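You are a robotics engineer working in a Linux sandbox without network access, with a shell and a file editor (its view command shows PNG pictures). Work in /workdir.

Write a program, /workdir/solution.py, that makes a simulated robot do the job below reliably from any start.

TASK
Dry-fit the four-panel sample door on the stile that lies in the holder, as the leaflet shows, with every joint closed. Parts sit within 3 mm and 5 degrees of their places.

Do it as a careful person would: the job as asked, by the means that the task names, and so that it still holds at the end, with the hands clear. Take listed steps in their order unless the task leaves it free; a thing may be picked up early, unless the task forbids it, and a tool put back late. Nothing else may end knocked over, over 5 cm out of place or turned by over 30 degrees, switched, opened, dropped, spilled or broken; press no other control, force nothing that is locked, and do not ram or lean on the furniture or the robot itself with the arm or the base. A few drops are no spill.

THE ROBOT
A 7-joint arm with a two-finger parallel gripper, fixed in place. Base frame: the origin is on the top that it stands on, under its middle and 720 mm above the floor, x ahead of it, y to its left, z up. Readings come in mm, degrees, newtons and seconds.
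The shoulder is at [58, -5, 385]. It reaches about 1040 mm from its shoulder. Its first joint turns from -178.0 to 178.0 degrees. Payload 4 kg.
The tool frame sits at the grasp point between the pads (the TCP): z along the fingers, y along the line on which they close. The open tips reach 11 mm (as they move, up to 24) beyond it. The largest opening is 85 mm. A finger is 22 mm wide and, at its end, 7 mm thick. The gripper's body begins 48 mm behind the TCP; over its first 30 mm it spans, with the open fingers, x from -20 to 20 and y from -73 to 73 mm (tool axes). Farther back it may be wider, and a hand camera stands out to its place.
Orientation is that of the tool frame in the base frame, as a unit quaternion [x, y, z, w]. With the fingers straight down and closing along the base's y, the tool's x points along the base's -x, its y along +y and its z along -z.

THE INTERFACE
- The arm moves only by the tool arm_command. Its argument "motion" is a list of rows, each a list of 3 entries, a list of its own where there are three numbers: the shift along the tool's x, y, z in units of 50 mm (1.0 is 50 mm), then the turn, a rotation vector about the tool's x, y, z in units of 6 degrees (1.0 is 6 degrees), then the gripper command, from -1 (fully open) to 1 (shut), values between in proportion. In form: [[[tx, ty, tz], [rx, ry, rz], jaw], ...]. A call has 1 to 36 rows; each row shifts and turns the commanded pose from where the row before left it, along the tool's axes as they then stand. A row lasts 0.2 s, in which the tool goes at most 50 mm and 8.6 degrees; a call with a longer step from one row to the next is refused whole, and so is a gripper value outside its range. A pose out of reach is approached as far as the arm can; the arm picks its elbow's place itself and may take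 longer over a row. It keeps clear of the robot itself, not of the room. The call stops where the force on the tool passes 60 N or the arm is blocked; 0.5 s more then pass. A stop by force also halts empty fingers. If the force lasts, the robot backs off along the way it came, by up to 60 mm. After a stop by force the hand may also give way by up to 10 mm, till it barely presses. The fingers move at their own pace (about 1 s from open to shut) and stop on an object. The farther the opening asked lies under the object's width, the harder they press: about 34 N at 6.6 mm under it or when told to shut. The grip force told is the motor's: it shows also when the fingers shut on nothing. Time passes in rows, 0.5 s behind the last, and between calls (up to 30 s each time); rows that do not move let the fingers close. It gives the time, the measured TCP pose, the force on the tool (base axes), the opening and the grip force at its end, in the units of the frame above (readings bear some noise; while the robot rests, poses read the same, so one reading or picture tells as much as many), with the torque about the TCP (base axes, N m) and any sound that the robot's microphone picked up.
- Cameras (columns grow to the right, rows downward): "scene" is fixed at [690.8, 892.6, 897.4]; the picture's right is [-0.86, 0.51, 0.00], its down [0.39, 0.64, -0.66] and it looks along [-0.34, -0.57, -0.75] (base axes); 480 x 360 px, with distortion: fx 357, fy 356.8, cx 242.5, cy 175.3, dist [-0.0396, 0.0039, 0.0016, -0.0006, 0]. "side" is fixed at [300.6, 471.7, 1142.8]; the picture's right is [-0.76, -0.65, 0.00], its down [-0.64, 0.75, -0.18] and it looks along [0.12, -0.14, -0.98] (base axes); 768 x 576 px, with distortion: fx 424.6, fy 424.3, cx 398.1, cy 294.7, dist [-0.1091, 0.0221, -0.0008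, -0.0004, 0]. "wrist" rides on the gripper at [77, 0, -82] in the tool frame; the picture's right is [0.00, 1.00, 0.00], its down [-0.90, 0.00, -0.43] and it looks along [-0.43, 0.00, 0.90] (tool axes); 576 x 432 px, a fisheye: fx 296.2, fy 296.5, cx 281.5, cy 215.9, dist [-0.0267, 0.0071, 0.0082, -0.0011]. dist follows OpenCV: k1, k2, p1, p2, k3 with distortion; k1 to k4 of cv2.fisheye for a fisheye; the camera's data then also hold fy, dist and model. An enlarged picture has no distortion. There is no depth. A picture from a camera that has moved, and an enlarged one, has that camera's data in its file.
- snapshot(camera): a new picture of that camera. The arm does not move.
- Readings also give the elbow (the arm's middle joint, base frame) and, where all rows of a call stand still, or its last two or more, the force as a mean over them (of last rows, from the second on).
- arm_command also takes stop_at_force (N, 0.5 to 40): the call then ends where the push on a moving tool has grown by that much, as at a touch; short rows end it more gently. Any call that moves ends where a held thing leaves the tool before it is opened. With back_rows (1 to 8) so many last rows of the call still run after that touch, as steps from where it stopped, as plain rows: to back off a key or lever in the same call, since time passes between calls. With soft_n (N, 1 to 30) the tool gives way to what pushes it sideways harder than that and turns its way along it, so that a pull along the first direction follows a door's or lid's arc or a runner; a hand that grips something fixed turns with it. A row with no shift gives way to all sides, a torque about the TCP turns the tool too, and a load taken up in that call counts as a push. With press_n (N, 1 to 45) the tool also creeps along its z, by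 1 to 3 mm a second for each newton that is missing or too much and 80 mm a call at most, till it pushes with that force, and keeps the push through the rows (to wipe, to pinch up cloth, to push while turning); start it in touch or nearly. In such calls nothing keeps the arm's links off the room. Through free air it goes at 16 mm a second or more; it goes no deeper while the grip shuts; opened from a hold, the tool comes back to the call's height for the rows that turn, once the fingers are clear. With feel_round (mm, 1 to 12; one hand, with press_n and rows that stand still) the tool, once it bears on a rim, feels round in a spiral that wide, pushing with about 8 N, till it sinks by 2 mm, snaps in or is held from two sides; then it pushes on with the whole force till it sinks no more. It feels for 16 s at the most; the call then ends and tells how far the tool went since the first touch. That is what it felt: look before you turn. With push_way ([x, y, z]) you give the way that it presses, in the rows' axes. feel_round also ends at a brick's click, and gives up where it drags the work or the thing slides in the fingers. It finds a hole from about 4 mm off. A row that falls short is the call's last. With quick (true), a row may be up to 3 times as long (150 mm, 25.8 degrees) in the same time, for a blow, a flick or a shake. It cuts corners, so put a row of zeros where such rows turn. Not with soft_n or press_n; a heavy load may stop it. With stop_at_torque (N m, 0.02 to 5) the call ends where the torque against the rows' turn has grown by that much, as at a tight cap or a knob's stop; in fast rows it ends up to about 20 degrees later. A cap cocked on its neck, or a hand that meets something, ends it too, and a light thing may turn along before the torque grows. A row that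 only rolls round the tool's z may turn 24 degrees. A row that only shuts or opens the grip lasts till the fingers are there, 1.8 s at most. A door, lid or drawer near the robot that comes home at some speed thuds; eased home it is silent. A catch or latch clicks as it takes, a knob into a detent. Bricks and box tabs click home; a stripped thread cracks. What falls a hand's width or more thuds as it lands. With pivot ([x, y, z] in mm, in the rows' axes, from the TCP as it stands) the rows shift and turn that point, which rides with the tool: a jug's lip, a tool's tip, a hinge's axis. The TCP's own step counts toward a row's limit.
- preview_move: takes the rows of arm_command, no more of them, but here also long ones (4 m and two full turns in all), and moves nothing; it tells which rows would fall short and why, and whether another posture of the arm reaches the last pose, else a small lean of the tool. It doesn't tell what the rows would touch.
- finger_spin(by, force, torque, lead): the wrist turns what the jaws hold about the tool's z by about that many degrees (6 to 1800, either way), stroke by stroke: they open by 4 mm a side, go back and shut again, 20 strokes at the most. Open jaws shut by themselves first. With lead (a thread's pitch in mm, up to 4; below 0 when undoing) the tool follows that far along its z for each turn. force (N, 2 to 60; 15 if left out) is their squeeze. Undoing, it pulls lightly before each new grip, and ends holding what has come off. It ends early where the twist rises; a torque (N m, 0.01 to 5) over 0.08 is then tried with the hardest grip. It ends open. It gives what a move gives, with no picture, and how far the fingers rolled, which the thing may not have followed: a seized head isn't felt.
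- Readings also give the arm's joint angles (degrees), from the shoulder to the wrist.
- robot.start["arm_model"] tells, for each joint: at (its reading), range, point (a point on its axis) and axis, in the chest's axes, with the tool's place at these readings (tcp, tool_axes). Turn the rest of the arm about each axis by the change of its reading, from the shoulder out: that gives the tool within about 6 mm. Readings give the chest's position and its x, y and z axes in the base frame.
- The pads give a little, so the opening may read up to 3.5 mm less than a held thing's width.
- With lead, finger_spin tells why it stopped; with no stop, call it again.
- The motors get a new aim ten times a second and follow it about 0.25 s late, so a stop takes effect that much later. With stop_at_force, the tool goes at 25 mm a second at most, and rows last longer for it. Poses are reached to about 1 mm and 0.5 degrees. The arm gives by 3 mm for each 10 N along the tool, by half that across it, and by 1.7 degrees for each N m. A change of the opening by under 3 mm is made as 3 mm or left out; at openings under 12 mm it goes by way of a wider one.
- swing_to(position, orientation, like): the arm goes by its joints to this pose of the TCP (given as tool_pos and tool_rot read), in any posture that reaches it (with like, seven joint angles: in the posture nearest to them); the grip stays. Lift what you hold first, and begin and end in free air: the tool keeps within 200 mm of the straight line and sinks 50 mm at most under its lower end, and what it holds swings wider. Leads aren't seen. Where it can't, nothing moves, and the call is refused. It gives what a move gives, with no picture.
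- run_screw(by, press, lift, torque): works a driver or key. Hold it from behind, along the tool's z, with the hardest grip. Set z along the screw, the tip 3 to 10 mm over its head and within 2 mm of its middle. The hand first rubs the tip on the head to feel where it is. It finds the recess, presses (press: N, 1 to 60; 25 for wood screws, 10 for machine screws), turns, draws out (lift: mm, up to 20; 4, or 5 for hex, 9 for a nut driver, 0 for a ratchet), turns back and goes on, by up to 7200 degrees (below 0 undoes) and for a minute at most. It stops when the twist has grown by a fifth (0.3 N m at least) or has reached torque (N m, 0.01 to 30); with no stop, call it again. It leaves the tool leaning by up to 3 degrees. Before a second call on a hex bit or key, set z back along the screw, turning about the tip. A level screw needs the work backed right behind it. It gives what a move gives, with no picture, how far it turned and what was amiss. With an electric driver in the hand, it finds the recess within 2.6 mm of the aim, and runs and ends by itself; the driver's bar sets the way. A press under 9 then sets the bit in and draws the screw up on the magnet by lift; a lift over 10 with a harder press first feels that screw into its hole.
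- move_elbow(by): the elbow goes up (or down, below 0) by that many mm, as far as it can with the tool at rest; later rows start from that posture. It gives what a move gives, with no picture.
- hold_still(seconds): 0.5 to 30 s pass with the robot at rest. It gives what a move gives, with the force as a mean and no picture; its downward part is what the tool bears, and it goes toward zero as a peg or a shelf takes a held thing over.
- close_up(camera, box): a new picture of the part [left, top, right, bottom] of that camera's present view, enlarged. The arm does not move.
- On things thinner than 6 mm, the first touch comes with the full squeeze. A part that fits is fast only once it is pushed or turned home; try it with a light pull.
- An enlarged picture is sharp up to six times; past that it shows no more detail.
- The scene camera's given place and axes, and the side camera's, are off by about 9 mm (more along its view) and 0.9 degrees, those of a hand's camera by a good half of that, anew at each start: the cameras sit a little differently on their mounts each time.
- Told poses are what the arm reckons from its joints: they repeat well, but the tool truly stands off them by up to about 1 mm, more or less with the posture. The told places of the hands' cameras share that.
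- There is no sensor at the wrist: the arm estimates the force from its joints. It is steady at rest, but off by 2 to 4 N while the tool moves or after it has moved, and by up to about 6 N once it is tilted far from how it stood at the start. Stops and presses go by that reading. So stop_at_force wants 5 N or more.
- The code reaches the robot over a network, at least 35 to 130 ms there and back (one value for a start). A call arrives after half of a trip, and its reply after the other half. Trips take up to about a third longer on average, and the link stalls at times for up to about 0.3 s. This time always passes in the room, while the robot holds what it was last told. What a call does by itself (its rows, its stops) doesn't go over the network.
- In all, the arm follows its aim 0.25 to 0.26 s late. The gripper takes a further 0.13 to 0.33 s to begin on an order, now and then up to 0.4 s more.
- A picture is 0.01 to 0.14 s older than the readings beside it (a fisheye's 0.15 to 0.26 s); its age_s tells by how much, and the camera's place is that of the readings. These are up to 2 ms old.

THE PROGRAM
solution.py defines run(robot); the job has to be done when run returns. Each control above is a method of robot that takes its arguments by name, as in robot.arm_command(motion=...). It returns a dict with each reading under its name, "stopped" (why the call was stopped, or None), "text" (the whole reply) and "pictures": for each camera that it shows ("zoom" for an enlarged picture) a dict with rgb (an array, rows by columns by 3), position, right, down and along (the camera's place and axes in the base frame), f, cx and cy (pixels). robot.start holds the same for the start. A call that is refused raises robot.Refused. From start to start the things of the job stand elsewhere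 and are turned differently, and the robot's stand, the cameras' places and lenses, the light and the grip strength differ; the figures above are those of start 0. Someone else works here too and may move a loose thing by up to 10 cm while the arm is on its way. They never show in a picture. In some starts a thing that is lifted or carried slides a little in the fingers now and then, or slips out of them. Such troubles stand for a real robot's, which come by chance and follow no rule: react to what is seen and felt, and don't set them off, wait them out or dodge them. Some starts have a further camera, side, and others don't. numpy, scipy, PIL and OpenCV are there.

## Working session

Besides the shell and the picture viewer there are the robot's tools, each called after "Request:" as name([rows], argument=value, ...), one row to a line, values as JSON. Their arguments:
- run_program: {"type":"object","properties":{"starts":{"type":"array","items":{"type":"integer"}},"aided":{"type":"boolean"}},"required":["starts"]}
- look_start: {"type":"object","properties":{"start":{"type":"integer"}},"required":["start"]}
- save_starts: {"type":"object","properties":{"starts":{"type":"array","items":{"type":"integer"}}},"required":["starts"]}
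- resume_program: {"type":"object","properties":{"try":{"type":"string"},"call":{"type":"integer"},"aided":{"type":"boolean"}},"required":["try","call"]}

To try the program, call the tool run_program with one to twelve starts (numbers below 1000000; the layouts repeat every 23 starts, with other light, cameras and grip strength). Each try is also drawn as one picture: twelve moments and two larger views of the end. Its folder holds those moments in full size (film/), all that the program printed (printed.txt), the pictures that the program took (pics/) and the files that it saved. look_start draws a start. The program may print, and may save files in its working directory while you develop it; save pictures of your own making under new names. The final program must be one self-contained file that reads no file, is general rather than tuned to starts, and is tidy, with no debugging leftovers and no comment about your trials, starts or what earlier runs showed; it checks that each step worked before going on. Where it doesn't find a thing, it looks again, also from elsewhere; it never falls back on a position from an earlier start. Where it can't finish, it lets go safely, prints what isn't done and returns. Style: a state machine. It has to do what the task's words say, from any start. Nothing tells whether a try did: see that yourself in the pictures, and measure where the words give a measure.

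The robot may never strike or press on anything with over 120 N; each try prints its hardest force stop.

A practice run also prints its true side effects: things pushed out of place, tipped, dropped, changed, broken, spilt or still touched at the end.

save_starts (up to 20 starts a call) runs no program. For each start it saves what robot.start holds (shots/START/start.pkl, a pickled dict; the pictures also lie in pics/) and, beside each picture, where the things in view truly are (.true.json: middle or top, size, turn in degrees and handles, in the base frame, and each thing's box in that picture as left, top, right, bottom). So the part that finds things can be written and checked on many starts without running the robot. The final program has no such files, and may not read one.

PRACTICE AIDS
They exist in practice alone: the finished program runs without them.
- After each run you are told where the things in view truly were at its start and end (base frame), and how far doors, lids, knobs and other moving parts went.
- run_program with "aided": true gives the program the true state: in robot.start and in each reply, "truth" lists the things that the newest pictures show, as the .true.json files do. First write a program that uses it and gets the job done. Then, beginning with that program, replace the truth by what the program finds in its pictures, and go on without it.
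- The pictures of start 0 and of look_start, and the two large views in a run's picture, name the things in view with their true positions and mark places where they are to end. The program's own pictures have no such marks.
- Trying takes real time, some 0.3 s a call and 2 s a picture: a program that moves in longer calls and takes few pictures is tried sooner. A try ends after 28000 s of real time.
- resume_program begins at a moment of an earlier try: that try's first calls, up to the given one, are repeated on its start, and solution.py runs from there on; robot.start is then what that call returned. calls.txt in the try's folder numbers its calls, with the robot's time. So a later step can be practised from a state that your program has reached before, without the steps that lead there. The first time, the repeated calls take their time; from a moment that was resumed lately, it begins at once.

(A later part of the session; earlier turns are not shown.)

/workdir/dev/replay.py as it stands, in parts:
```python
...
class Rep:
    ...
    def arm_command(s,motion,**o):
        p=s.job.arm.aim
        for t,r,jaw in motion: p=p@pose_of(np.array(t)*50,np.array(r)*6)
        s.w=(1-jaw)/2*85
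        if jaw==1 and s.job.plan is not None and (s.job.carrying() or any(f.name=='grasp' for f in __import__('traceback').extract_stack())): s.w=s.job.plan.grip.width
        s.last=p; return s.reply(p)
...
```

```bash
cd /workdir && cat dev/replay.py; cat src/d_arm.py
```

```text
# usage: replay.py RUN [solution file with notes]: feeds a try's pictures to the program again
import sys,os,glob,json,pickle,shutil
import numpy as np
from PIL import Image
RUN=sys.argv[1]
src=''.join(open(f).read() for f in sorted(glob.glob((sys.argv[2] if len(sys.argv)>2 else '/workdir/src')+'/[a-z]_*.py')))+open('/workdir/dev/note.py').read()
exec(compile(src,'sol','exec'),globals())
out='/workdir/replays/'+RUN; shutil.rmtree(out,ignore_errors=True); os.makedirs(out); os.chdir(out)
files=sorted(f for f in glob.glob('/workdir/runs/%s/pics/*.png'%RUN) if not os.path.basename(f).startswith('000'))
def load(f):
    d=json.load(open(f[:-4]+'.json')); d['rgb']=np.array(Image.open(f).convert('RGB')); return d
class Rep:
    class Refused(Exception): pass
    def __init__(s):
        s.start=pickle.load(open('/workdir/shots/%s/start.pkl'%RUN.split('start')[1],'rb')); s.w=85.; s.k=0
    def reply(s,pose,stopped=None):
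        a=s.job.arm; j=a.posture(pose)[0]
        return {'t':s.k,'tool_pos':pose[:3,3],'tool_rot':Rotation.from_matrix(pose[:3,:3]).as_quat(),'wrist_force':[0,0,0],'gripper_width':s.w,'stopped':stopped,'joint angles':j.round(),'elbow':[0,0,2000]}
    def arm_command(s,motion,**o):
        p=s.job.arm.aim
        for t,r,jaw in motion: p=p@pose_of(np.array(t)*50,np.array(r)*6)
        s.w=(1-jaw)/2*85
        if jaw==1 and s.job.plan is not None and (s.job.carrying() or any(f.name=='grasp' for f in __import__('traceback').extract_stack())): s.w=s.job.plan.grip.width
        s.last=p; return s.reply(p)
    def swing_to(s,position,orientation,like): return s.reply(pose_of(position,np.degrees(Rotation.from_quat(orientation).as_rotvec())))
    def hold_still(s,seconds): return s.reply(s.job.arm.pose)
    def picture(s,camera,name):
        if s.k>=len(files): note('OUT OF PICTURES'); os._exit(0)
        f=files[s.k]; s.k+=1; d=load(f)
        if camera=='wrist': miss=norm(np.array(d['position'])-(s.job.arm.pose@s.job.arm.camera)[:3,3])
        else: miss=norm(np.array(d['position'])-s.start['pictures']['scene']['position'])
        if name not in f or miss>25:
            note('DIVERGED',f,camera,name,miss)
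            if any(x.name=='look_round' for x in __import__('traceback').extract_stack()): s.k-=1; raise Skip()
            os._exit(0)
        return {'pictures':{name:d}}
    def snapshot(s,camera): return s.picture(camera,camera)
    def close_up(s,camera,box): return s.picture(camera,'zoom')
class Skip(BaseException): pass
_lr=Job.look_round
def lr(self,*a):
    try: return _lr(self,*a)
    except Skip: return []
Job.look_round=lr
r=Rep(); r.job=Job(r); r.job.run()


# ----------------------------------------------------------------------------
# The arm: reach, moves and pictures
# ----------------------------------------------------------------------------

class Trouble(Exception):
    """A step did not work out."""


class Arm:
    """The robot, with the pose that it was last told (aim) and the pose that it reads (pose)."""

    FULL_OPENING = 85.0

    def __init__(self, robot):
        self.robot = robot
        model = robot.start["arm_model"]
        shoulder, elbow, wrist = (np.array(model["point"][i]) for i in (1, 3, 5))
        self.shoulder = np.array([*model["point"][0][:2], shoulder[2]]) + robot.start["chest position"]
        self.links = norm(np.array([elbow - shoulder, wrist - elbow, model["tcp"] - wrist]))
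        self.limits = np.array(model["range"])
        self.jaw = -1.0
        self.read(robot.start)
        self.aim = self.pose
        self.lenses = {name: View(robot.start["pictures"][name]) for name in ("wrist", "scene")}
        self.camera = inverse(self.pose) @ self.lenses["wrist"].told
        self.mounts = {"wrist": np.eye(4)}      # how each calibrated camera sits, from its told pose
        self.anchors = {}                       # shifts that make a camera agree with the place at hand

    def read(self, reply):
        self.reply = reply
        self.pose = pose_of(reply["tool_pos"], np.degrees(Rotation.from_quat(reply["tool_rot"]).as_rotvec()))
        self.force = np.array(reply.get("mean force", reply["wrist_force"]), float)
        self.opening = reply["gripper_width"]
        self.stopped = reply.get("stopped")

    # -- reach

    def wrist(self, tool):
        return tool[:3, 3] - self.links[2] * tool[:3, 2]

    def posture(self, tool):
        """Joint angles for a tool pose with the elbow up, and the room left to the joint limits."""
        upper, fore, _ = self.links
        x, y, z = self.wrist(tool) - self.shoulder
        cosine = (x * x + y * y + z * z - upper ** 2 - fore ** 2) / (2 * upper * fore)
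        elbow = np.arccos(np.clip(cosine, -1, 1))
        base = np.arctan2(y, x)
        lift = np.arctan2(np.hypot(x, y), z) - np.arctan2(fore * np.sin(elbow), upper + fore * np.cos(elbow))
        base, lift, elbow = np.degrees([base, lift, elbow])
        rest = (spin(y=-lift - elbow) @ spin(z=-base) @ tool @ spin(z=180))[:3, :3]
        roll, pitch, turn = np.degrees([np.arctan2(rest[1, 2], rest[0, 2]), np.arccos(np.clip(rest[2, 2], -1, 1)),
                                        np.arctan2(rest[2, 1], -rest[2, 0])])
        ease = max(min(110 - abs(roll), pitch - 12), 5)     # a wrist that is straight or bent back is a last choice
        if abs(roll) > 110:
            roll, pitch, turn = wrap(roll + 180), -pitch, wrap(turn + 180)
        joints = np.array([base, lift, 0, elbow, -roll, pitch, -turn])
        room = np.minimum(joints - self.limits[:, 0], self.limits[:, 1] - joints)
        return joints, min(*room[[1, 5, 6]], 110 + base, 98 - base, lift + 8, elbow - 22, 2.5 * room[3], ease,
                           self.limits[6, 1] - abs(turn + roll) * (pitch < 25))

    def room(self, *tools):
        return min(self.posture(tool)[1] for tool in tools)

    def eased(self, tool):
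        """The pose, drawn toward the base or turned where the arm would have to stretch or overbend its wrist."""
        for _ in range(15):
            offset = self.wrist(tool) - self.shoulder
            most = np.sqrt(max((0.98 * self.links[:2].sum()) ** 2 - offset[2] ** 2, 0))
            tool = shift(*offset[:2] * min(most / norm(offset[:2]) - 1, 0)) @ tool
            if abs(self.posture(tool)[0][5]) < self.limits[5, 1] - 2:
                break
            axis = np.cross(tool[:3, 2], np.subtract(*self.forearm(tool)[:2])) @ tool[:3, :3]
            tool = tool @ spin(*(2 * axis / norm(axis)))
        return tool

    def forearm(self, tool):
        """Points along the forearm, from the wrist on."""
        base, lift, _, elbow = self.posture(tool)[0][:4]
        return self.wrist(tool) - np.outer((0, 70, 140, 210), (spin(z=base) @ spin(y=lift + elbow))[:3, 2])

    def bearing(self, point):
        return float(np.degrees(np.arctan2(*(np.asarray(point)[:2] - self.shoulder[:2])[::-1])))

    def way_to(self, goal, step, turn):
        """Poses from here to the goal, in which the hand keeps off the base and the wrist never winds up."""
        def describe(tool, roll):
            swing = np.cross((0, 0, -1), tool[:3, 2])
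            swing *= tilt_of(tool) / max(norm(swing), 1e-9)
            wound = self.bearing(self.wrist(tool)) + roll
            return np.r_[tool[:3, 3], swing[:2], wound + wrap(yaw_of(spin(*-swing) @ tool) - wound)]

        def offsets(tool):
            return np.array([tool[:2, 3], self.wrist(tool)[:2]]) - self.shoulder[:2]

        start = describe(self.aim, self.reply["joint angles"][6])
        end = describe(goal, self.posture(goal)[0][6])
        nearest = np.min([norm(offsets(self.aim)), norm(offsets(goal)), (200, 260)], 0)
        most_back = min(self.posture(self.aim)[0][1], self.posture(goal)[0][1], 0) - 2
        count = int(np.ceil(max(norm((end - start)[:3]) / step, norm((end - start)[3:]) / turn, 1)))
        poses = []
        for x, y, z, *swing, yaw in np.linspace(start, end, count + 1)[1:]:
            tool = shift(x, y, z) @ spin(*swing) @ hand_down(yaw)
            points = offsets(tool)
            outward = points[0] / norm(points[0])
            short = np.maximum(nearest ** 2 - norm(points) ** 2, 0)
            push = (np.sqrt((points @ outward) ** 2 + short) - np.abs(points @ outward)).max()
            while self.posture(shift(*(push * outward)) @ tool)[0][1] < most_back:
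                push += 10
            poses.append(shift(*(push * outward)) @ tool)
        return poses

    def looking_at(self, point, yaw, lean, distance, ahead=0.0):
        """The tool pose that has the point this far from the camera, so many degrees above its axis."""
        tool = hand_down(yaw, lean)
        sight = apply(tool @ self.camera @ spin(x=ahead), (0, 0, distance))
        return shift(*(point - sight)) @ tool

    # -- moves

    def follow(self, poses, step=30.0, turn=6.0, rest=1, **options):
        """Go through the poses in straight rows; False if a call was stopped on the way."""
        rows, last = [], self.aim
        for goal in poses:
            start, twist = last, between(last, goal)
            count = int(np.ceil(max(norm(twist[:3]) / step, norm(twist[3:]) / turn, 1e-6)))
            for k in range(1, count + 1):
                pose = start @ from_twist(twist * k / count)
                rows.append((between(last, pose), pose))
                last = pose
        rows += [(np.zeros(6), last)] * rest
        for first in range(0, len(rows), 36):
            batch = rows[first:first + 36]
            motion = [[(t[:3] / 50).tolist(), (t[3:] / 6).tolist(), self.jaw] for t, _ in batch]
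            self.read(self.robot.arm_command(motion=motion, **options))
            self.aim = batch[-1][1]
            error = between(self.aim, self.pose)
            if self.stopped or norm(error[:3]) > 15 or norm(error[3:]) > 5:
                self.aim = self.pose
                return False
        return True

    def move(self, *poses, **options):
        """Go through free air; being stopped is trouble."""
        if not self.follow(poses, **options):
            note("SHORT", between(poses[-1], self.pose).round(1), self.force, self.stopped)
            raise Trouble(f"the arm stopped short: {self.stopped or 'it could not follow'}")
        error = between(self.aim, self.pose)
        drift = np.r_[0.3 * error[:3] if norm(error[:3]) < 1.2 else 0.8 * error[:3],
                      error[3:] * (norm(error[3:]) > 0.8)]
        self.aim = self.aim @ from_twist(drift)

    def raise_elbow(self):
        """Bring the elbow back up where it has swung out sideways."""
        lift = self.posture(self.aim)[0][1]
        sunk = self.shoulder[2] + self.links[0] * np.cos(np.radians(lift)) - self.reply["elbow"][2]
        if sunk > 25 and lift > 15:
            self.read(self.robot.move_elbow(by=float(sunk)))
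            note("elbow", sunk, self.reply["joint angles"], self.stopped, between(self.aim, self.pose))

    def far_from(self, tool, base_or_hand=60.0):
        """Whether the joints are far from the usual posture at a pose."""
        joints, room = self.posture(tool)
        slack = (base_or_hand, 60, 60, 120, 120, 120, 2 * base_or_hand)
        return room > 0 and (np.abs(joints - self.reply["joint angles"]) > slack).any()

    def swing(self, tool):
        """Go by the joints to a pose, and to the usual posture there; stay where there is no such way."""
        try:
            self.read(self.robot.swing_to(position=tool[:3, 3].tolist(), like=self.posture(tool)[0].tolist(),
                                          orientation=Rotation.from_matrix(tool[:3, :3]).as_quat().tolist()))
        except self.robot.Refused:
            note("swing refused")
            return
        note("swing", self.posture(tool)[0], self.reply["joint angles"], self.stopped, between(tool, self.pose))
        self.aim = self.pose
        if self.stopped:
            raise Trouble(f"the arm stopped short: {self.stopped}")

    def wait(self, seconds):
        self.read(self.robot.hold_still(seconds=seconds))

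    def set_jaw(self, opening):
        """The opening that the fingers take during the next move."""
        self.jaw = float(np.clip(1 - 2 * opening / self.FULL_OPENING, -1, 1))

    def grip(self, opening):
        self.set_jaw(opening)
        self.follow([], rest=4)

    # -- pictures

    def snapshot(self, camera="wrist"):
        return self.placed(View(self.robot.snapshot(camera=camera)["pictures"][camera]), camera)

    def close_up(self, points, margin=10.0, camera="wrist"):
        """An enlarged picture round some points."""
        lens = self.lenses[camera]
        if camera == "wrist":
            lens.told = self.pose @ self.camera
        frame = self.placed(lens, camera).frame(points, margin)
        return self.placed(View(self.robot.close_up(camera=camera, box=frame)["pictures"]["zoom"]), camera)

    def placed(self, view, camera):
        """The view with its camera's true pose, and with the hand in its way."""
        view.pose = self.anchors.get(camera, np.eye(4)) @ view.told @ self.mounts.get(camera, np.eye(4))
        view.hand = self.pose
        view.blockers = [(hand_shape(round(self.opening), with_camera=camera != "wrist"), self.pose, 1.0)]
        return view
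```

```bash
cd /workdir && ls runs/044_start116; sed -n 180,215p runs/044_start116/calls.txt | cut -c1-420
```

```text
calls.txt
film
film.png
pics
printed.txt
solution.py
180 311.7 s arm_command
181 312.4 s arm_command
182 314.5 s hold_still
183 315.2 s arm_command
184 316.1 s arm_command
185 318.2 s hold_still
186 318.9 s arm_command
187 319.9 s arm_command
188 321.9 s hold_still
189 322.7 s arm_command
190 323.6 s arm_command
191 325.6 s hold_still
192 326.4 s arm_command
193 327.4 s arm_command
194 329.4 s hold_still
195 330.2 s arm_command
196 331.1 s arm_command
197 333.1 s hold_still
198 333.9 s arm_command
199 334.8 s arm_command
200 336.9 s hold_still
201 337.6 s arm_command
202 338.6 s arm_command
203 340.6 s hold_still
204 341.4 s arm_command
205 342.3 s arm_command
206 344.4 s hold_still
207 345.1 s arm_command
208 346.1 s arm_command
209 348.1 s hold_still
210 348.9 s arm_command
211 349.8 s arm_command
212 351.8 s hold_still
213 352.6 s arm_command
214 353.5 s arm_command
215 355.6 s hold_still
```

```bash
cd /workdir && (timeout 560 python3 dev/replay.py 044_start116 > /tmp/p1.txt 2>&1 & timeout 560 python3 dev/replay.py 044_start120 > /tmp/p2.txt 2>&1 & wait); tail -n 30 replays/044_start116/log.txt | cut -c1-260; tail -n 5 /tmp/p1.txt /tmp/p2.txt; grep -n "^==" replays/044_start120/log.txt | head -70 | cut -c1-100
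```

```text
      steer [ 0.   0.  26.4] [ 0. -0. -0.  0.  0.  0.] [0. 0. 0.]
      steer [ 0.   0.  23.5] [ 0.  0.  0. -0.  0.  0.] [0. 0. 0.]
      steer [ 0.   0.  20.7] [ 0. -0. -0.  0.  0.  0.] [0. 0. 0.]
      steer [ 0.   0.  18.4] [ 0.  0.  0. -0.  0.  0.] [0. 0. 0.]
      steer [ 0.   0.  15.5] [0. 0. 0. 0. 0. 0.] [0. 0. 0.]
      steer [ 0.   0.  12.7] [ 0.  0.  0. -0.  0.  0.] [0. 0. 0.]
== LOWER wide rail (step 2) 47 [ 17.  31.   0. 121.  -9.  55.  -8.]
      steer [ 0.   0.  -3.5] [-0.  0. -0.  0.  0.  0.] [0. 0. 0.]
seated at [ 0.  -0.  -3.5 -0.  -0.  -0. ] [0. 0. 0.] None
== RELEASE wide rail (step 2) 47 [ 17.  34.   0. 122.  -9.  52.  -8.]
== INSPECT wide rail (step 2) 47 [ 17.  25.   0. 119.  -8.  63. -10.]
swing [ 20.69   1.77   0.   118.72  -3.75  68.93 161.06] [ 21.   2.   0. 119.  -4.  69. 161.] None [ 0.  0.  0.  0. -0.  0.]
   fit [ 0.44 -0.36  0.2  -0.01 -0.   -0.01] sup [0.97 1.   1.   1.   1.   0.99] seen [ 8. 68. 52. 57. 31. 20.] score 0.99 #46
   fit [ 0.8  -0.05 -0.39  0.   -0.   -0.  ] sup [0.95 0.99 1.   1.   1.   0.97] seen [  6. 103.  38.  67.  14.  37.] score 0.99 #47
   fit [ 0.12 -0.13 -1.4  -0.1  -0.12  0.22] sup [0.91 0.84 0.82 0.78 0.87 0.92] seen [ 53. 105.  95.  65.  27.  49.] score 0.9 #48
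groove 110.01310795719661
gap [-1.5 -1.3] 
== CHOOSE wide rail (step 2) 47 [ 21.   3.   0. 121.  -4.  65. 161.]
== APPROACH short panel (step 3) 47 [ 21.   3.   0. 121.  -4.  65. 161.]
plan 36.9 [ 18.   0.  26. 178.  -0.  23.] 1 16.0 open 32.0 aside 0 short 27 seat [264. 180.  79.  -0.   0. -90.] tilts 14.965782585197545 14.987046685634862
swing [ 58.97  58.56   0.    23.2  -12.35  89.73  53.23] [ 59.  59.   0.  23. -12.  90.  53.] None [ 0.  0. -0.  0.  0. -0.]
   fit [-2.46  0.9  -1.02 -0.37 -0.04  0.02] sup [1.   0.91 1.   0.87 1.   0.89] seen [  7. 211.   5. 140.   4.  64.] score 0.92 #49
== GRASP short panel (step 3) 49 [ 59.  61.   0.  42. -13.  69.  58.]
   fit [ 0.38 -0.73  1.33 -0.1   0.03 -0.01] sup [0.97 0.78 0.97 0.72 0.97 0.88] seen [  5. 194.   3. 131.   2.  59.] score 0.8 #50
opening 16.0 force [0. 0. 0.] off [-0.  0.  0.  0.  0.  0.]
   fit [ 0.    0.31  0.8  -0.13 -0.01  0.  ] sup [0.82 0.96 0.96 0.95 0.84 0.97] seen [  3. 113.   9.  81.   2.  38.] score 0.95 #51
   in hand [ 0.    0.31  0.8  -0.13 -0.01  0.  ]
== CARRY short panel (step 3) 52 [ 62.  73.   0.  36. -13.  62.  56.]
== ALIGN short panel (step 3) 52 [  50.   10.    0.  120.   11.   62. -146.]
OUT OF PICTURES
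==> /tmp/p1.txt <==

==> /tmp/p2.txt <==
1:== FIND_DOOR  0.0 [-54.1, 31.2, 3.9, 81.9, -2.2, 67.0, -121.7]
4:== CALIBRATE  2 [ 3.  5.  0. 97. -0. 86. -0.]
24:== SURVEY  8 [-74.   5.   0. 131.  -3.  44. -59.]
38:== CHOOSE  13 [18. 26.  0. 74.  0. 68. -0.]
39:== APPROACH narrow rail (step 2) 13 [18. 26.  0. 74.  0. 68. -0.]
44:== GRASP narrow rail (step 2) 19 [-77.  20.   0. 122.  18.  50.  37.]
49:== CARRY narrow rail (step 2) 22 [-77.  26.   0. 125.  20.  43.  34.]
50:== ALIGN narrow rail (step 2) 22 [ -1.  32.   0. 103. -15.  59. -34.]
59:== ENTER narrow rail (step 2) 27 [ -1.  33.   0. 104. -15.  57. -34.]
68:== LOWER narrow rail (step 2) 27 [ -1.  35.   0. 106. -16.  54. -33.]
71:== RELEASE narrow rail (step 2) 27 [ -1.  37.   0. 106. -17.  51. -32.]
72:== INSPECT narrow rail (step 2) 27 [ -1.  30.   0. 103. -15.  60. -35.]
79:== CHOOSE narrow rail (step 2) 27 [ -5.  29.   0.  88. -13.  79. 145.]
80:== APPROACH lock rail (step 2) 27 [ -5.  29.   0.  88. -13.  79. 145.]
84:== GRASP lock rail (step 2) 29 [-62.  33.   0. 103.  17.  68.  25.]
89:== CARRY lock rail (step 2) 32 [-62.  38.   0. 105.  18.  62.  23.]
90:== ALIGN lock rail (step 2) 32 [-28.  29.   0. 115.  -9.  63. -11.]
99:== ENTER lock rail (step 2) 37 [-28.  30.   0. 116.  -9.  62. -11.]
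108:== LOWER lock rail (step 2) 37 [-28.  33.   0. 117. -10.  58. -10.]
111:== RELEASE lock rail (step 2) 37 [-28.  36.   0. 117. -10.  55.  -9.]
112:== INSPECT lock rail (step 2) 37 [-28.  28.   0. 115.  -9.  65. -11.]
118:== CHOOSE lock rail (step 2) 37 [-23.   6.   0. 118.  -4.  66. 160.]
119:== APPROACH wide rail (step 2) 37 [-23.   6.   0. 118.  -4.  66. 160.]
124:== GRASP wide rail (step 2) 39 [-83.  20.   0. 129.  30.  51.  33.]
129:== CARRY wide rail (step 2) 42 [-84.  27.   0. 131.  35.  44.  27.]
130:== ALIGN wide rail (step 2) 42 [-52.  27.   0. 118.   3.  62.   4.]
139:== ENTER wide rail (step 2) 47 [-52.  29.   0. 118.   3.  61.   4.]
148:== LOWER wide rail (step 2) 47 [-52.  32.   0. 119.   4.  57.   4.]
151:== RELEASE wide rail (step 2) 47 [-52.  34.   0. 120.   4.  54.   4.]
152:== INSPECT wide rail (step 2) 47 [-52.  26.   0. 117.   3.  64.   4.]
159:== CHOOSE wide rail (step 2) 47 [-85.   6.   0. 122. -17.  66. 139.]
160:== APPROACH short panel (step 3) 47 [-85.   6.   0. 122. -17.  66. 139.]
164:== GRASP short panel (step 3) 49 [ 20.  31.   0. 104.   3.  30.  -8.]
169:== CARRY short panel (step 3) 52 [19. 48.  0. 98.  4. 19. -9.]
170:== ALIGN short panel (step 3) 52 [ -20.    1.    0.  130.   17.   56. -125.]
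179:== ENTER short panel (step 3) 57 [ -21.    2.    0.  132.   17.   53. -125.]
190:== LOWER short panel (step 3) 57 [ -21.    8.    0.  136.   20.   44. -129.]
196:== RELEASE short panel (step 3) 59 [ -21.   31.    0.  144.   53.   17. -165.]
197:== INSPECT short panel (step 3) 59 [ -21.   18.    0.  141.   28.   30. -138.]
207:== CHOOSE short panel (step 3) 61 [-41.  39.   0.  91.  -2.  79.  -3.]
208:== APPROACH long panel (step 3) 61 [-41.  39.   0.  91.  -2.  79.  -3.]
```

```bash
cd /workdir && sed -n 160,181p runs/044_start116/calls.txt | cut -c1-420; ls runs/044_start116/pics | tail -8; sed -n 205,330p replays/044_start120/log.txt | grep -v steer | cut -c1-260
```

```text
160 263.0 s arm_command
161 263.8 s arm_command
162 265.5 s arm_command
163 267.6 s arm_command
164 269.0 s arm_command
165 278.4 s swing_to
166 279.8 s arm_command
167 279.8 s close_up
168 279.9 s close_up
169 282.4 s arm_command
170 288.5 s swing_to
171 290.5 s arm_command
172 290.5 s close_up
173 291.9 s arm_command
174 296.2 s arm_command
175 296.3 s close_up
176 299.5 s arm_command
177 301.4 s arm_command
178 301.5 s close_up
179 303.9 s arm_command
180 311.7 s arm_command
181 312.4 s arm_command
197_zoom.json
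197_zoom.png
201_zoom.json
201_zoom.png
205_zoom.json
205_zoom.png
208_zoom.json
208_zoom.png
   fit [ 0.47  0.03  0.07 -0.19  0.01 -0.21] sup [0.74 0.88 0.86 0.82 0.86 0.83] seen [ 12. 264.  92. 172.  35.  74.] score 0.88 #62
gap [0.1 0.1] 
== CHOOSE short panel (step 3) 61 [-41.  39.   0.  91.  -2.  79.  -3.]
== APPROACH long panel (step 3) 61 [-41.  39.   0.  91.  -2.  79.  -3.]
plan 19.6 [ 33.   0.  24. 174.  -0.  47.] 1 16.0 open 32.0 aside 0 short 0 seat [ 369.   -7.   79.    0.    0. -135.] tilts 30.06325345320201 29.993146792771963
swing [ 29.33  18.49   0.   103.02  15.21  30.2  -26.6 ] [ 29.  18.   0. 103.  15.  30. -27.] None [-0.  0. -0. -0. -0. -0.]
DIVERGED /workdir/runs/044_start120/pics/258_zoom.png wrist zoom 120.83404098471107
```

```bash
cd /workdir && cat build.sh dev/note.py; ls dev; cat src/f_plan.py
```

```text
cd /workdir; cat src/[a-z]_*.py dev/note.py "$@" > solution.py; python3 -m pyflakes solution.py 2>/dev/null; python3 -c "import solution"


import pickle
_n=[0]
np.set_printoptions(precision=2,suppress=True,linewidth=200)
def _shape(s):
    for k,v in globals().items():
        if v is s: return k
        if isinstance(v,dict) and k.isupper():
            for kk,vv in v.items():
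                if vv is s: return '%s[%r]'%(k,kk)
    return s.solids
def _view(v):
    d={k:x for k,x in v.__dict__.items() if k not in('rgb','blurred','unblocked','blockers')}
    d['jpg']=cv2.imencode('.jpg',v.rgb.astype(np.uint8),[1,96])[1]
    d['blockers']=[(_shape(s),p,m) for s,p,m in v.blockers]
    return d
def note(*a,fit=None,job=None,views=None,trouble=None):
    if trouble is not None and not isinstance(trouble,Trouble):
        import traceback; a=a+('CRASH',''.join(traceback.format_exception(trouble))); print('CRASH',a)
    if job is not None:
        _n[0]+=1; a=a+('#%d'%_n[0],); b=job.bench
        with open('job%03d.pkl'%_n[0],'wb') as f:
            pickle.dump(dict(views=[_view(v) for v in views],door=b.door,mount=job.arm.mounts,fixtures={_shape(k):v for k,v in b.fixtures.items()},
                parts=[(p.pose,p.astray,p.fitted) for p in b.parts],reply={k:v for k,v in job.arm.reply.items() if k!='pictures'}),f)
    if fit is not None:
        _n[0]+=1; a=a+('#%d'%_n[0],)
        with open('fit%03d.pkl'%_n[0],'wb') as f:
            pickle.dump(dict(views=[_view(v) for v in fit.views],shape=_shape(fit.shape),guess=fit.guess,pose=fit.pose,basis=fit.basis,
                         others=[(_shape(s),p) for s,p in fit.others]),f)
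    with open('log.txt','a') as f: print(*a,file=f)
drop.sh
ed.py
ends.py
f_job_v1.py
final.py
final_v1.py
final_v2.py
kin.py
lg.sh
lib.py
mkres.py
mont.py
note.py
off.py
replay.py
show.py
src_v1
src_v10
src_v2
src_v3
src_v4
src_v5
src_v6
src_v7
src_v8
src_v9
sum.sh
t1.py
t10.py
t11.py
t12.py
t13.py
t14.py
t15.py
t16.py
t17.py
t18.py
t19.py
t2.py
t20.py
t21.py
t22.py
t3.py
t30.py
t31.py
t32.py
t33.py
t34.py
t35.py
t36.py
t37.py
t38.py
t39.py
t4.py
t40.py
t41.py
t42.py
t43.py
t44.py
t45.py
t46.py
t47.py
t48.py
t49.py
t5.py
t6.py
t60.py
t61.py
t62.py
t63.py
t64.py
t7.py
t8.py
t9.py
x_drop.py
x_setdown.py
x_sing.py
x_survey.py
x_zoom.py


# ----------------------------------------------------------------------------
# Planning: a grip that takes a part to its seat, or to a place on the way there
# ----------------------------------------------------------------------------

@dataclasses.dataclass
class Plan:
    cost: float
    grip: Grip
    place: Place
    short: float = 0.0          # how far above the place the hand has to let go
    source: np.ndarray = None   # the pose of the part that the grip refers to
    opening: float = 0.0        # of the hand as it comes down
    aside: float = 0.0          # how far off centre it comes down


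class Planner:
    """Searches the grips of a part, and the places where it could be put down and taken anew."""

    MOST_TILT = 63.0
    MOST_STOPS = 3

    def __init__(self, arm, bench, part):
        self.arm, self.bench, self.part = arm, bench, part
        self.things = bench.things(part) + [(ROBOT_POSTS, np.eye(4))]
        self.onward, self.route, self.entry = map(functools.cache, (self.onward, self.route, self.entry))
        self.fitting_grips, self.any_grips, self.slight_grips = (
            sorted(grips, key=cost_of) for grips in (part.fitting_grips(), part.any_grips(), part.slight_grips()))

    def places(self):
        return self.bench.parking_places(self.part)

    def plan(self):
        """The first leg of the way with the fewest stops from where the part is to its seat."""
        if self.bench.in_the_way(self.part, self.bench.way_in(self.part), 0):
            return None
        here = Place(0, "here", self.part.pose, np.eye(4))
        return next(filter(None, (self.route(here, stops) for stops in range(self.MOST_STOPS + 1))), None)

    def parking(self, grip):
        """Where to put the part down from the grip in which it is."""
        return next(filter(None, (self.onward(grip, stops) for stops in (1, 2))), None)

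    def route(self, place, stops):
        """The best way to take the part from a place, if its seat is to come after so many stops."""
        grips = self.any_grips + self.slight_grips * (place.kind == "here") if stops else self.fitting_grips
        best = None
        for grip, twin in itertools.product(grips, range(len(self.part.twins))):
            if best and grip.cost >= (best.grip.cost + 4 if stops else best.cost):
                break
            source = place.target @ self.part.twins[twin]
            if not self.within_reach(source @ grip.pose) or (stops and not self.entry(place, twin, grip)):
                continue
            onward = self.onward(grip, stops)
            if onward and (not best or onward.cost < best.cost) and self.entry(place, twin, grip):
                cost, opening, aside = self.entry(place, twin, grip)
                if not best or onward.cost + cost < best.cost:
                    best = Plan(onward.cost + cost, grip, onward.place, onward.short, source, opening, aside)
        return best

    def entry(self, place, twin, grip):
        """(cost, opening, how far off centre) with which the hand gets round the part, if it does."""
        source = place.target @ self.part.twins[twin]
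        if self.part.has_failed(source @ grip.pose):
            return None
        options = [(abs(aside), grip.opening(2 * abs(aside)), aside) for aside in (0, 4, -4, 9, -9)]
        if place.kind == "here":
            options += [(12, min(grip.width + 5 + 2 * abs(aside), Arm.FULL_OPENING), aside) for aside in (0, 3, -3)]
        for cost, opening, aside in options:
            cost += self.hand_cost(source, grip, opening, aside, least_gap=1)
            if cost < np.inf:
                return cost, opening, aside
        return None

    def onward(self, grip, stops):
        """The best place for a part in this grip, if the seat is to come after so many stops."""
        plans = self.stopovers(grip, stops) if stops else self.seatings(grip)
        return min(itertools.islice(plans, 4), key=cost_of, default=None)

    def seatings(self, grip):
        for place in self.bench.seats(self.part):
            if self.arm.room(raised(place.target, self.part.clear + 30) @ grip.pose) < 2:
                continue
            for short in range(0, 40, 3) if self.part.step in (3, 4) else (0,):
                cost = grip.cost + short + self.hand_cost(raised(place.target, short), grip, grip.opening())
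                if cost < np.inf:
                    yield Plan(cost, grip, place, short)
                    break

    def stopovers(self, grip, stops):
        for place in self.places:
            rest = self.within_reach(place.target @ grip.pose) and self.route(place, stops - 1)
            cost = self.hand_cost(place.target, grip, grip.opening()) if rest else np.inf
            if cost < np.inf:
                yield Plan(grip.cost + place.cost + cost + rest.cost, grip, place)

    def removal(self, blocked):
        """A leg that takes the part well out of the way of some (shape, pose) things."""
        self.places = [place for place in self.places if clearance(self.part.shape, place.target, blocked, 70) == 70]
        return self.route(Place(0, "here", self.part.pose, np.eye(4)), 1)

    def touches(self, point):
        """Tool poses in which the shut fingers stand on a point."""
        for lean, side in itertools.product((0, 12, 24, -12), (0, 180, 90, -90)):
            tips = shift(*point) @ shift(z=11 * np.sin(np.radians(abs(lean))))
            yield tips @ hand_down(yaw_of(self.bench.door) + side, lean) @ shift(z=-finger_reach(0))

    def is_free(self, tool):
        return self.within_reach(tool) and clearance(hand_shape(0), tool, self.things) > 3

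    def dragging(self):
        """The tool poses between which the shut fingers would slide the part to where it can be taken."""
        slides = sorted((slide for share in (0, 0.4, -0.4, 0.75, -0.75) for slide in self.slides(share)),
                        key=operator.itemgetter(0))
        promising = (slide for slide in slides[:250] if self.can_take(slide[1]))
        for _, _, start, end in itertools.chain(promising, slides[:40]):
            for tool in self.touches(start):
                way = [shift(*step) @ tool for step in np.linspace(0, end - start, 7)]
                if all(map(self.is_free, way)):
                    return way[0], way[-1]
        return None

    def slides(self, share):
        """(cost, final pose, start, end) for a finger that drags the part by a point along its top."""
        shape, half = self.part.shape, self.part.shape.high.max()
        along = half * self.part.pose[:3, shape.high.argmax()]
        plumb = self.part.pose[:3, 3] + share * along + np.outer(np.arange(half, -1, -1), (0, 0, 1))
        start = plumb[shape.holds(apply(inverse(self.part.pose), plumb)).argmax()]
        if not any(map(self.is_free, self.touches(start))):
            return
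        things = self.bench.near(start, self.part, within=600)
        least = min(clearance(shape, self.part.pose, things), 0) - 2.5
        for yaw in yaw_of(self.bench.door) + np.arange(0, 360, 15):
            step = apply(spin(z=yaw), (20, 0, 0))
            pose, tip = self.part.pose, start
            for length in range(20, 300, 20):
                ahead = np.sign(share) * np.hypot(share, 1) * half * pose[:3, shape.high.argmax()]
                turn = np.degrees(np.cross(ahead, step)[2] / max(ahead @ ahead, 1))
                pose, tip = shift(*(tip + step)) @ spin(z=turn) @ shift(*-tip) @ pose, tip + step
                if clearance(shape, pose, things) < least or not self.bench.is_safe(pose):
                    break
                if length >= 40:
                    final = self.part.settled(pose)
                    cost = length / 12 + max(norm(final[:2, 3]) - 650, 0) / 5 + 12 * abs(share)
                    yield cost - clearance(shape, final, things, 45), final, start, tip

    def can_take(self, pose):
        """Whether the hand would get round the part with ease, if it lay so."""
        return any(self.hand_cost(pose @ twin, grip, grip.opening(8)) < np.inf
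                   for grip in self.any_grips[:24] for twin in self.part.twins)

    def within_reach(self, tool):
        return (tilt_of(tool) < self.MOST_TILT and abs(tool[2, 1]) < 0.7
                and self.arm.room(tool, withdrawn(tool, 60), raised(tool, 140)) > 2)

    def hand_cost(self, pose, grip, opening, aside=0.0, least_gap=3.0):
        """How tight it is for the hand at a part with this pose; infinite if it can't get there."""
        tool = pose @ grip.pose @ shift(y=aside)
        if not self.within_reach(tool):
            return np.inf
        opened, shut = hand_shape(round(opening)), hand_shape(round(grip.width))
        if min(apply(tool, np.vstack(hand.solids))[:, 2].min() for hand in (opened, shut)) < 1:
            return np.inf
        limb = np.vstack([self.arm.forearm(tool), apply(tool, np.outer((0, -90, -180, -270), (0, 0, 1)))])
        distances = [shape.distance(apply(inverse(place), limb)) for shape, place in self.things]
        if min(distance[:4].min() for distance in distances) < 55:
            return np.inf
        things = [thing for thing, distance in zip(self.things, distances) if distance.min() < 130]
        gap = clearance(shut, tool, things, 5.0)
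        for stand in (withdrawn(tool, back) for back in (0, 20, 55)):
            gap = clearance(opened, stand, things, gap)
            if gap < least_gap or clearance(opened, stand, [(self.part.shape, pose)], 2.0) < 1:
                return np.inf
        return (1.5 * max(4 - gap, 0) + 0.4 * max(20 - self.arm.room(tool, raised(tool, 70)), 0)
                + (max(tilt_of(tool) - 30, 0) / 12) ** 2)
```

```bash
cd /workdir && sh build.sh
```

```text
(no output)
```

Request:
run_program(starts=[116,120], aided=true)

```text
start 116: the program ran to its end; ended at 870 s after 496 calls; force stops 0; side effects: none; picture: runs/046_start116/film.png
truly, at the start (base frame, mm): door stile middle [369.0, 289.0, 20.0], turned 91.0 degrees; wide door rail middle [181.0, -120.0, 104.0], turned 118.0 degrees; lock rail middle [357.0, -25.0, 104.0], turned 118.0 degrees; narrow door rail middle [269.0, -72.0, 104.0], turned 118.0 degrees; short raised panel middle [363.0, 677.0, 47.0], turned 113.0 degrees; short raised panel middle [253.0, 629.0, 47.0], turned 113.0 degrees; short muntin middle [423.0, 445.0, 15.0], turned 96.0 degrees; long raised panel middle [308.0, 653.0, 47.0], turned 113.0 degrees; long raised panel middle [198.0, 606.0, 47.0], turned 113.0 degrees; long muntin middle [431.0, 228.0, 15.0], turned 89.0 degrees; door stile middle [265.0, 270.0, 32.0], turned 90.0 degrees; leaflet middle [-27.0, 541.0, 133.0], turned 93.0 degrees; panel stand middle [280.0, 641.0, 10.0], turned 113.0 degrees
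truly, at the end (base frame, mm): door stile middle [265.0, 270.0, 212.0], turned 90.0 degrees; wide door rail middle [265.0, 100.0, 122.0], turned 90.0 degrees; lock rail middle [265.0, 255.0, 122.0], turned 90.0 degrees; narrow door rail middle [265.0, 450.0, 122.0], turned 90.0 degrees; short raised panel middle [265.0, 180.0, 164.0], turned -90.0 degrees; short raised panel middle [265.0, 180.0, 79.0], turned -90.0 degrees; short muntin middle [265.0, 180.0, 122.0], turned 90.0 degrees; long raised panel middle [265.0, 356.0, 164.0], turned -90.0 degrees; long raised panel middle [265.0, 356.0, 79.0], turned -90.0 degrees; long muntin middle [265.0, 355.0, 122.0], turned 90.0 degrees; door stile middle [265.0, 270.0, 32.0], turned 90.0 degrees
The door is fitted, with every joint closed.

start 120: the program ran to its end; ended at 928 s after 525 calls; force stops 0; side effects: none; picture: runs/046_start120/film.png
truly, at the start (base frame, mm): door stile middle [370.0, -136.0, 20.0], turned 44.0 degrees; wide door rail middle [-38.0, -240.0, 104.0], turned 63.0 degrees; lock rail middle [141.0, -330.0, 104.0], turned 63.0 degrees; narrow door rail middle [51.0, -285.0, 104.0], turned 63.0 degrees; short raised panel middle [611.0, 60.0, 47.0], turned 14.0 degrees; short raised panel middle [582.0, 176.0, 47.0], turned 14.0 degrees; short muntin middle [484.0, -108.0, 15.0], turned 38.0 degrees; long raised panel middle [596.0, 118.0, 47.0], turned 14.0 degrees; long raised panel middle [567.0, 235.0, 47.0], turned 14.0 degrees; long muntin middle [357.0, -240.0, 15.0], turned 34.0 degrees; door stile middle [308.0, -67.0, 32.0], turned 45.0 degrees; rail block middle [51.0, -285.0, 17.0], turned 63.0 degrees
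truly, at the end (base frame, mm): door stile middle [308.0, -67.0, 212.0], turned 45.0 degrees; wide door rail middle [188.0, -187.0, 122.0], turned 45.0 degrees; lock rail middle [298.0, -78.0, 122.0], turned 45.0 degrees; narrow door rail middle [436.0, 60.0, 122.0], turned 45.0 degrees; short raised panel middle [244.0, -131.0, 79.0], turned -135.0 degrees; short raised panel middle [245.0, -131.0, 164.0], turned 45.0 degrees; short muntin middle [245.0, -130.0, 122.0], turned 45.0 degrees; long raised panel middle [369.0, -7.0, 164.0], turned 45.0 degrees; long raised panel middle [369.0, -7.0, 79.0], turned -135.0 degrees; long muntin middle [368.0, -7.0, 122.0], turned 45.0 degrees; door stile middle [308.0, -67.0, 32.0], turned 45.0 degrees
The door is fitted, with every joint closed.
```

```bash
cd /workdir && cat > /tmp/probe.py <<'EOF'

def run(robot):
    r=robot.start
    print({k:v for k,v in r.items() if k not in('pictures','arm_model','text','truth')}); print(r.get('text'))
    for k in range(2):
        r=robot.arm_command(motion=[[[0,0,-0.1],[0,0,0],1.0]]*3)
        print(r['text']); print(r['stopped'])
EOF
cp /tmp/probe.py solution.py
```

```text
(no output)
```

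Request:
resume_program(try="044_start116", call=180, aided=true)

```text
start 116: the program ran to its end; ended at 313 s after 2 calls; force stops 0; side effects: pd panel short0 is still touched; picture: runs/047_start116/film.png
truly, at the start (base frame, mm): door stile middle [369.0, 289.0, 20.0], turned 91.0 degrees; wide door rail middle [181.0, -120.0, 104.0], turned 118.0 degrees; lock rail middle [357.0, -25.0, 104.0], turned 118.0 degrees; narrow door rail middle [269.0, -72.0, 104.0], turned 118.0 degrees; short raised panel middle [363.0, 677.0, 47.0], turned 113.0 degrees; short raised panel middle [253.0, 629.0, 47.0], turned 113.0 degrees; short muntin middle [423.0, 445.0, 15.0], turned 96.0 degrees; long raised panel middle [308.0, 653.0, 47.0], turned 113.0 degrees; long raised panel middle [198.0, 606.0, 47.0], turned 113.0 degrees; long muntin middle [431.0, 228.0, 15.0], turned 89.0 degrees; door stile middle [265.0, 270.0, 32.0], turned 90.0 degrees; leaflet middle [-27.0, 541.0, 133.0], turned 93.0 degrees; panel stand middle [280.0, 641.0, 10.0], turned 113.0 degrees
truly, at the end (base frame, mm): door stile middle [369.0, 289.0, 20.0], turned 91.0 degrees; wide door rail middle [265.0, 100.0, 122.0], turned 90.0 degrees; lock rail middle [265.0, 255.0, 122.0], turned 91.0 degrees; narrow door rail middle [265.0, 450.0, 122.0], turned 90.0 degrees; short raised panel middle [264.0, 264.0, 274.0], turned -59.0 degrees; short raised panel middle [253.0, 629.0, 47.0], turned 113.0 degrees; short muntin middle [423.0, 445.0, 15.0], turned 96.0 degrees; long raised panel middle [308.0, 653.0, 47.0], turned 113.0 degrees; long raised panel middle [198.0, 606.0, 47.0], turned 113.0 degrees; long muntin middle [431.0, 228.0, 15.0],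 turned 89.0 degrees; door stile middle [265.0, 270.0, 32.0], turned 90.0 degrees; rail block middle [269.0, -72.0, 17.0], turned 118.0 degrees
{'stopped': None, 't': 311.7, 'tool_pos': [277.0, 246.1, 294.2], 'tool_rot': [0.871, -0.483, 0.038, 0.084], 'wrist_force': [1.8, 1.1, 0.0], 'torque': [-0.21, 0.44, -0.18], 'gripper_width': 16.1, 'grasp_force': 22.6, 'joint angles': [92.4, 21.9, 51.7, 111.1, -10.9, 63.1, -94.2], 'elbow': [61.0, 162.0, 773.2], "joints allow a turn about the tool's z of": [0.0, -10.0], 'chest position': [-0.1, 0.1, 385.0], 'chest axes': [[1.0, 0.0, 0.0], [0.0, 1.0, 0.0], [0.0, 0.0, 1.0]]}
t: 311.7
tool_pos: [277.0, 246.1, 294.2]
tool_rot: [0.871, -0.483, 0.038, 0.084]
wrist_force: [1.8, 1.1, 0.0]
torque: [-0.21, 0.44, -0.18]
gripper_width: 16.1
grasp_force: 22.6
joint angles: [92.4, 21.9, 51.7, 111.1, -10.9, 63.1, -94.2]
elbow: [61.0, 162.0, 773.2]
joints allow a turn about the tool's z of: [0.0, -10.0]
chest position: [-0.1, 0.1, 385.0]
chest axes: [[1.0, 0.0, 0.0], [0.0, 1.0, 0.0], [0.0, 0.0, 1.0]]
t: 312.6
tool_pos: [277.7, 246.7, 298.5]
tool_rot: [0.871, -0.482, 0.039, 0.084]
wrist_force: [1.2, 0.7, -0.9]
torque: [-0.24, 0.24, -0.13]
gripper_width: 16.1
grasp_force: 22.6
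joint angles: [92.5, 21.7, 51.8, 110.5, -10.5, 63.9, -94.3]
elbow: [60.9, 159.9, 773.9]
out of reach, approached as far as the arm can: row 2 (row 2: the arm would meet the robot's body; short by 5.0 mm and 0.0 degrees)
joints allow a turn about the tool's z of: [0.0, 0.0]
chest position: [-0.1, 0.1, 385.0]
chest axes: [[1.0, 0.0, 0.0], [0.0, 1.0, 0.0], [0.0, 0.0, 1.0]]
None
t: 313.4
tool_pos: [277.7, 246.6, 298.3]
tool_rot: [0.871, -0.482, 0.039, 0.084]
wrist_force: [1.3, 0.8, -0.9]
torque: [-0.25, 0.25, -0.13]
gripper_width: 16.1
grasp_force: 22.6
joint angles: [92.5, 21.7, 51.7, 110.5, -10.5, 63.9, -94.3]
elbow: [60.9, 159.9, 773.9]
out of reach, approached as far as the arm can: row 1 (row 1: the arm would meet the robot's body; short by 5.0 mm and 0.0 degrees)
joints allow a turn about the tool's z of: [0.0, 0.0]
chest position: [-0.1, 0.1, 385.0]
chest axes: [[1.0, 0.0, 0.0], [0.0, 1.0, 0.0], [0.0, 0.0, 1.0]]
None
```

```bash
cd /workdir && cat > solution.py <<'EOF'

def run(robot):
    def show(r): print({k:r.get(k) for k in('t','tool_pos','joint angles','elbow','stopped')}, r['text'].split('elbow:')[1].split('\n',1)[1][:200])
    show(robot.move_elbow(by=10))
    show(robot.move_elbow(by=60))
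    show(robot.move_elbow(by=60))
    for k in range(2):
        show(robot.arm_command(motion=[[[0,0,-0.1],[0,0,0],1.0]]*3))
EOF
grep -n "ROBOT_POSTS =" -A4 src/*.py; grep -n "ROBOT_PLATE =" -A2 src/*.py; grep -h "^== ALIGN" runs/04[36]*/log.txt runs/03[3-8]*/log.txt | python3 -c "
import sys,ast,numpy as np
J=np.array([ast.literal_eval(l[l.index('['):]) for l in sys.stdin]); print(len(J))
print(np.percentile(np.abs(J[:,2]),[50,75,90,95,99,100])); print(np.percentile(J[:,0],[0,1,5,50,95,99,100]))
print(J[np.argsort(-J[:,0])[:25]])
"; grep -h "^elbow" runs/*/log.txt | wc -l;  grep -h "^elbow" runs/*/log.txt | tail; grep -h "^SHORT" runs/0[34]*/log.txt | grep -v "held thing" | cut -c1-200 | tail -30
```

```text
src/a_geom.py:341:ROBOT_POSTS = Shape([slab(96, 96, 100, 440, x=60), slab(70, 70, 100, 900, -50, 165)], spacing=6.0)
src/a_geom.py:340:ROBOT_PLATE = Shape([box(-95, 125, -122, 207, 0, 100)], spacing=6.0)
src/a_geom.py-341-ROBOT_POSTS = Shape([slab(96, 96, 100, 440, x=60), slab(70, 70, 100, 900, -50, 165)], spacing=6.0)
546
[ 11.9    24.9    40.2    48.775 111.475 149.1  ]
[-93.6   -81.41  -49.675  49.45   80.55   90.05  107.8  ]
[[ 107.8   54.7  104.8  124.2  -38.5   76.4  -74.4]
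 [ 107.4   55.6  105.4  123.8  -38.4   77.9  -73.1]
 [ 107.3   53.8  103.6  123.9  -38.1   75.5  -75.1]
 [  98.5   28.5   52.9  101.6  -15.5   68.3 -130.8]
 [  96.7   28.8   51.7  101.1  -16.2   68.8 -130.5]
 [  90.5   27.5   44.2  109.2    0.9   72.9 -136.6]
 [  89.5   62.2   17.4   75.7   52.8   27.9   73.5]
 [  88.9   65.3   15.4   69.5   46.2   39.2   74.4]
 [  88.6   26.    40.2  109.4    3.2   72.8 -139.9]
 [  82.7   12.3   41.8  125.1   -0.6   52.1 -130.7]
 [  82.3   37.1   25.6   85.6    0.6   85.6 -147.8]
 [  82.1    8.7   40.2  122.1    1.5   58.3 -133.5]
 [  81.9   37.3   25.4   85.3    0.6   86.  -147.7]
 [  81.5   32.2   25.5   89.4   -2.5   78.1 -146.5]
 [  81.5   32.8   26.8   88.9   -4.1   78.8 -145. ]
 [  81.5   32.4   25.5   89.4   -2.6   77.9 -146.5]
 [  81.2   31.8   25.    89.8   -2.2   77.7 -146.4]
 [  81.2   32.3   24.5   89.    -2.1   78.7 -147.8]
 [  81.1   36.7   23.5   85.6    1.7   85.8 -149.1]
 [  81.1   10.3   36.4  121.8    5.9   60.3 -138.1]
 [  81.     9.1   39.   121.2    1.6   59.  -133.4]
 [  81.    32.5   26.5   94.9    2.3   81.1 -146.4]
 [  80.9   10.6   36.7  121.5    6.    60.9 -137.7]
 [  80.9   32.    24.5   90.    -2.1   77.3 -147.2]
 [  80.8   11.    36.8  121.     5.6   60.9 -137.6]]
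161
elbow 27.324823882901 [-92.5, 55.0, 15.5, 91.3, 6.2, 45.6, -126.8] None [ 0.37  0.3  -0.15  0.07  0.   -0.09]
elbow 218.41658895764408 [1.5, 45.0, -16.7, 104.6, -1.2, 75.1, -17.7] None [0.19 0.19 0.49 0.07 0.11 0.15]
elbow 47.35794246951491 [-14.3, 43.4, 15.0, 115.4, -3.5, 35.8, -150.6] None [-0.35  0.13  0.27 -0.26  0.04 -0.17]
elbow 36.67071002287753 [79.7, 36.8, 21.1, 85.6, 2.7, 86.0, -150.5] None [ 0.1   0.55  0.31 -0.01 -0.13  0.28]
elbow 39.88855107432289 [79.2, 26.6, 23.9, 98.6, 0.9, 73.4, -146.5] None [ 0.45 -0.16  0.47 -0.23 -0.05  0.01]
elbow 68.06205178202049 [80.4, 32.0, 24.8, 95.0, 3.5, 80.8, -147.4] None [-0.06 -0.11  0.76 -0.33 -0.17 -0.11]
elbow 66.89657101795194 [80.1, 31.9, 23.9, 94.8, 3.9, 80.8, -148.2] None [-0.01  0.25 -0.22 -0.45 -0.18  0.02]
elbow 29.930726976942992 [80.6, 31.7, 24.6, 95.0, 3.8, 81.0, -147.5] None [ 0.04 -0.13 -0.67 -0.1  -0.01 -0.1 ]
elbow 40.2785271631642 [79.3, 26.4, 23.7, 98.9, 1.0, 73.5, -146.9] None [ 0.11  0.16  0.22 -0.04 -0.06 -0.06]
elbow 99.23798638418089 [82.3, 37.1, 25.6, 85.6, 0.6, 85.6, -147.8] None [-0.04 -0.09 -0.39  0.03 -0.16 -0.28]
SHORT [ 43.6 101.9  87.8  -0.7  -0.   -3.2] [-0.74  0.12 -1.74] INDUCED DROP at row 1
SHORT [ 20.1 455.1   7.2   1.7   0.1   4.3] [ 1.34 -1.18  1.41] INDUCED DROP at row 2
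SHORT [-500.2  -89.4   10.4   43.1   -8.4 -173.1] [0.78 1.03 0.61] INDUCED DROP at row 1
SHORT [-165.6 -101.1   67.2    0.1   -0.2   -1. ] [ 1.47 -0.66 -0.53] INDUCED DROP at row 4
SHORT [250.5 -73.5 118.7   0.8   0.1 -14.3] [ 0.69 -0.64  0.25] INDUCED DROP at row 0
SHORT [18.4 80.7 61.6 -0.3 -0.1 -1. ] [ 0.74 -0.74 -0.6 ] INDUCED DROP at row 2
SHORT [-3.2 71.  32.1  0.  -0.2  1.4] [-1.28 -1.39 -1.1 ] INDUCED DROP at row 4
SHORT [ 53.3 179.3 -17.5  -3.7   0.4  -6.6] [ 0.31 -0.28 -0.03] INDUCED DROP at row 4
SHORT [-97.7 -70.3  24.4   0.3   0.1  -0.8] [-0.48 -0.72 -0.42] INDUCED DROP at row 9
SHORT [449.7  24.2  64.   32.4   4.2 164.1] [-0.71  0.64  1.43] INDUCED DROP at row 0
SHORT [38.5 91.2 73.  -0.5  0.  -2.7] [0.79 2.96 0.06] INDUCED DROP at row 2
SHORT [16.2 59.7  3.7 -1.   0.1 -4.7] [ 0.11  0.29 -1.97] INDUCED DROP at row 6
SHORT [-10.2 -95.7  74.8   0.9   0.   -1.9] [-1.03 -3.03 -3.3 ] INDUCED DROP at row 2
SHORT [ 263.3 -144.4  132.   -40.5    3.7 -164.5] [ 0.56 -5.07 -2.72] INDUCED DROP at row 1
SHORT [ 2.2 81.5 55.6  0.3 -0.3  2.2] [-2.3  -0.85 -0.43] INDUCED DROP at row 3
SHORT [ 10.1 101.8  95.2   0.4  -0.2   2. ] [-0.33 -1.03 -1.03] INDUCED DROP at row 1
SHORT [ -6.4 -80.4  52.7   0.4  -0.2  -1.1] [0.32 1.68 0.84] INDUCED DROP at row 3
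SHORT [-1.3 23.7  6.8 -0.  -0.1  0.3] [-0.3  -0.02  1.44] INDUCED DROP at row 6
SHORT [-6.9 -1.4 14.6  0.1 -0.1 -0.1] [ 1.9  1.4 -2.3] None
SHORT [ 48.  102.8 112.6  -0.6  -0.2  -3. ] [-0.21  0.21 -0.19] INDUCED DROP at row 0
SHORT [-269.4 -146.8  130.3    0.7    0.2   -5.7] [1.09 0.55 0.75] INDUCED DROP at row 0
SHORT [ 44.7 104.1 112.9  -0.2   0.   -1.4] [ 0.75 -2.2   0.32] INDUCED DROP at row 0
SHORT [ -5.9 -95.5  64.    0.9   0.1  -1.4] [ 0.37 -1.58 -1.32] INDUCED DROP at row 2
SHORT [-226.5 -136.2  118.8    0.4    0.1   -1.3] [-0.33  1.26 -0.49] INDUCED DROP at row 0
SHORT [ 28.1  83.5 116.5  -0.2  -0.1  -0.5] [ 0.85  1.67 -0.82] INDUCED DROP at row 0
SHORT [  2.1 100.   65.2   0.5  -0.5   2. ] [-0.46 -0.9  -0.97] INDUCED DROP at row 2
SHORT [-1.2  0.3  0.2 -0.2  0.2  0.3] [-1.31  1.46  1.22] INDUCED DROP at row 12
SHORT [ -7.4 -97.9  65.1   0.4  -0.3  -1.9] [0.1  0.49 0.23] INDUCED DROP at row 2
SHORT [-247.6 -160.6  112.8    0.5   -0.2   -6.8] [1.46 0.19 3.09] INDUCED DROP at row 0
SHORT [-69.7 -98.2  76.5   0.9   0.1  -3.9] [ 0.5  -0.41  0.48] INDUCED DROP at row 1
```

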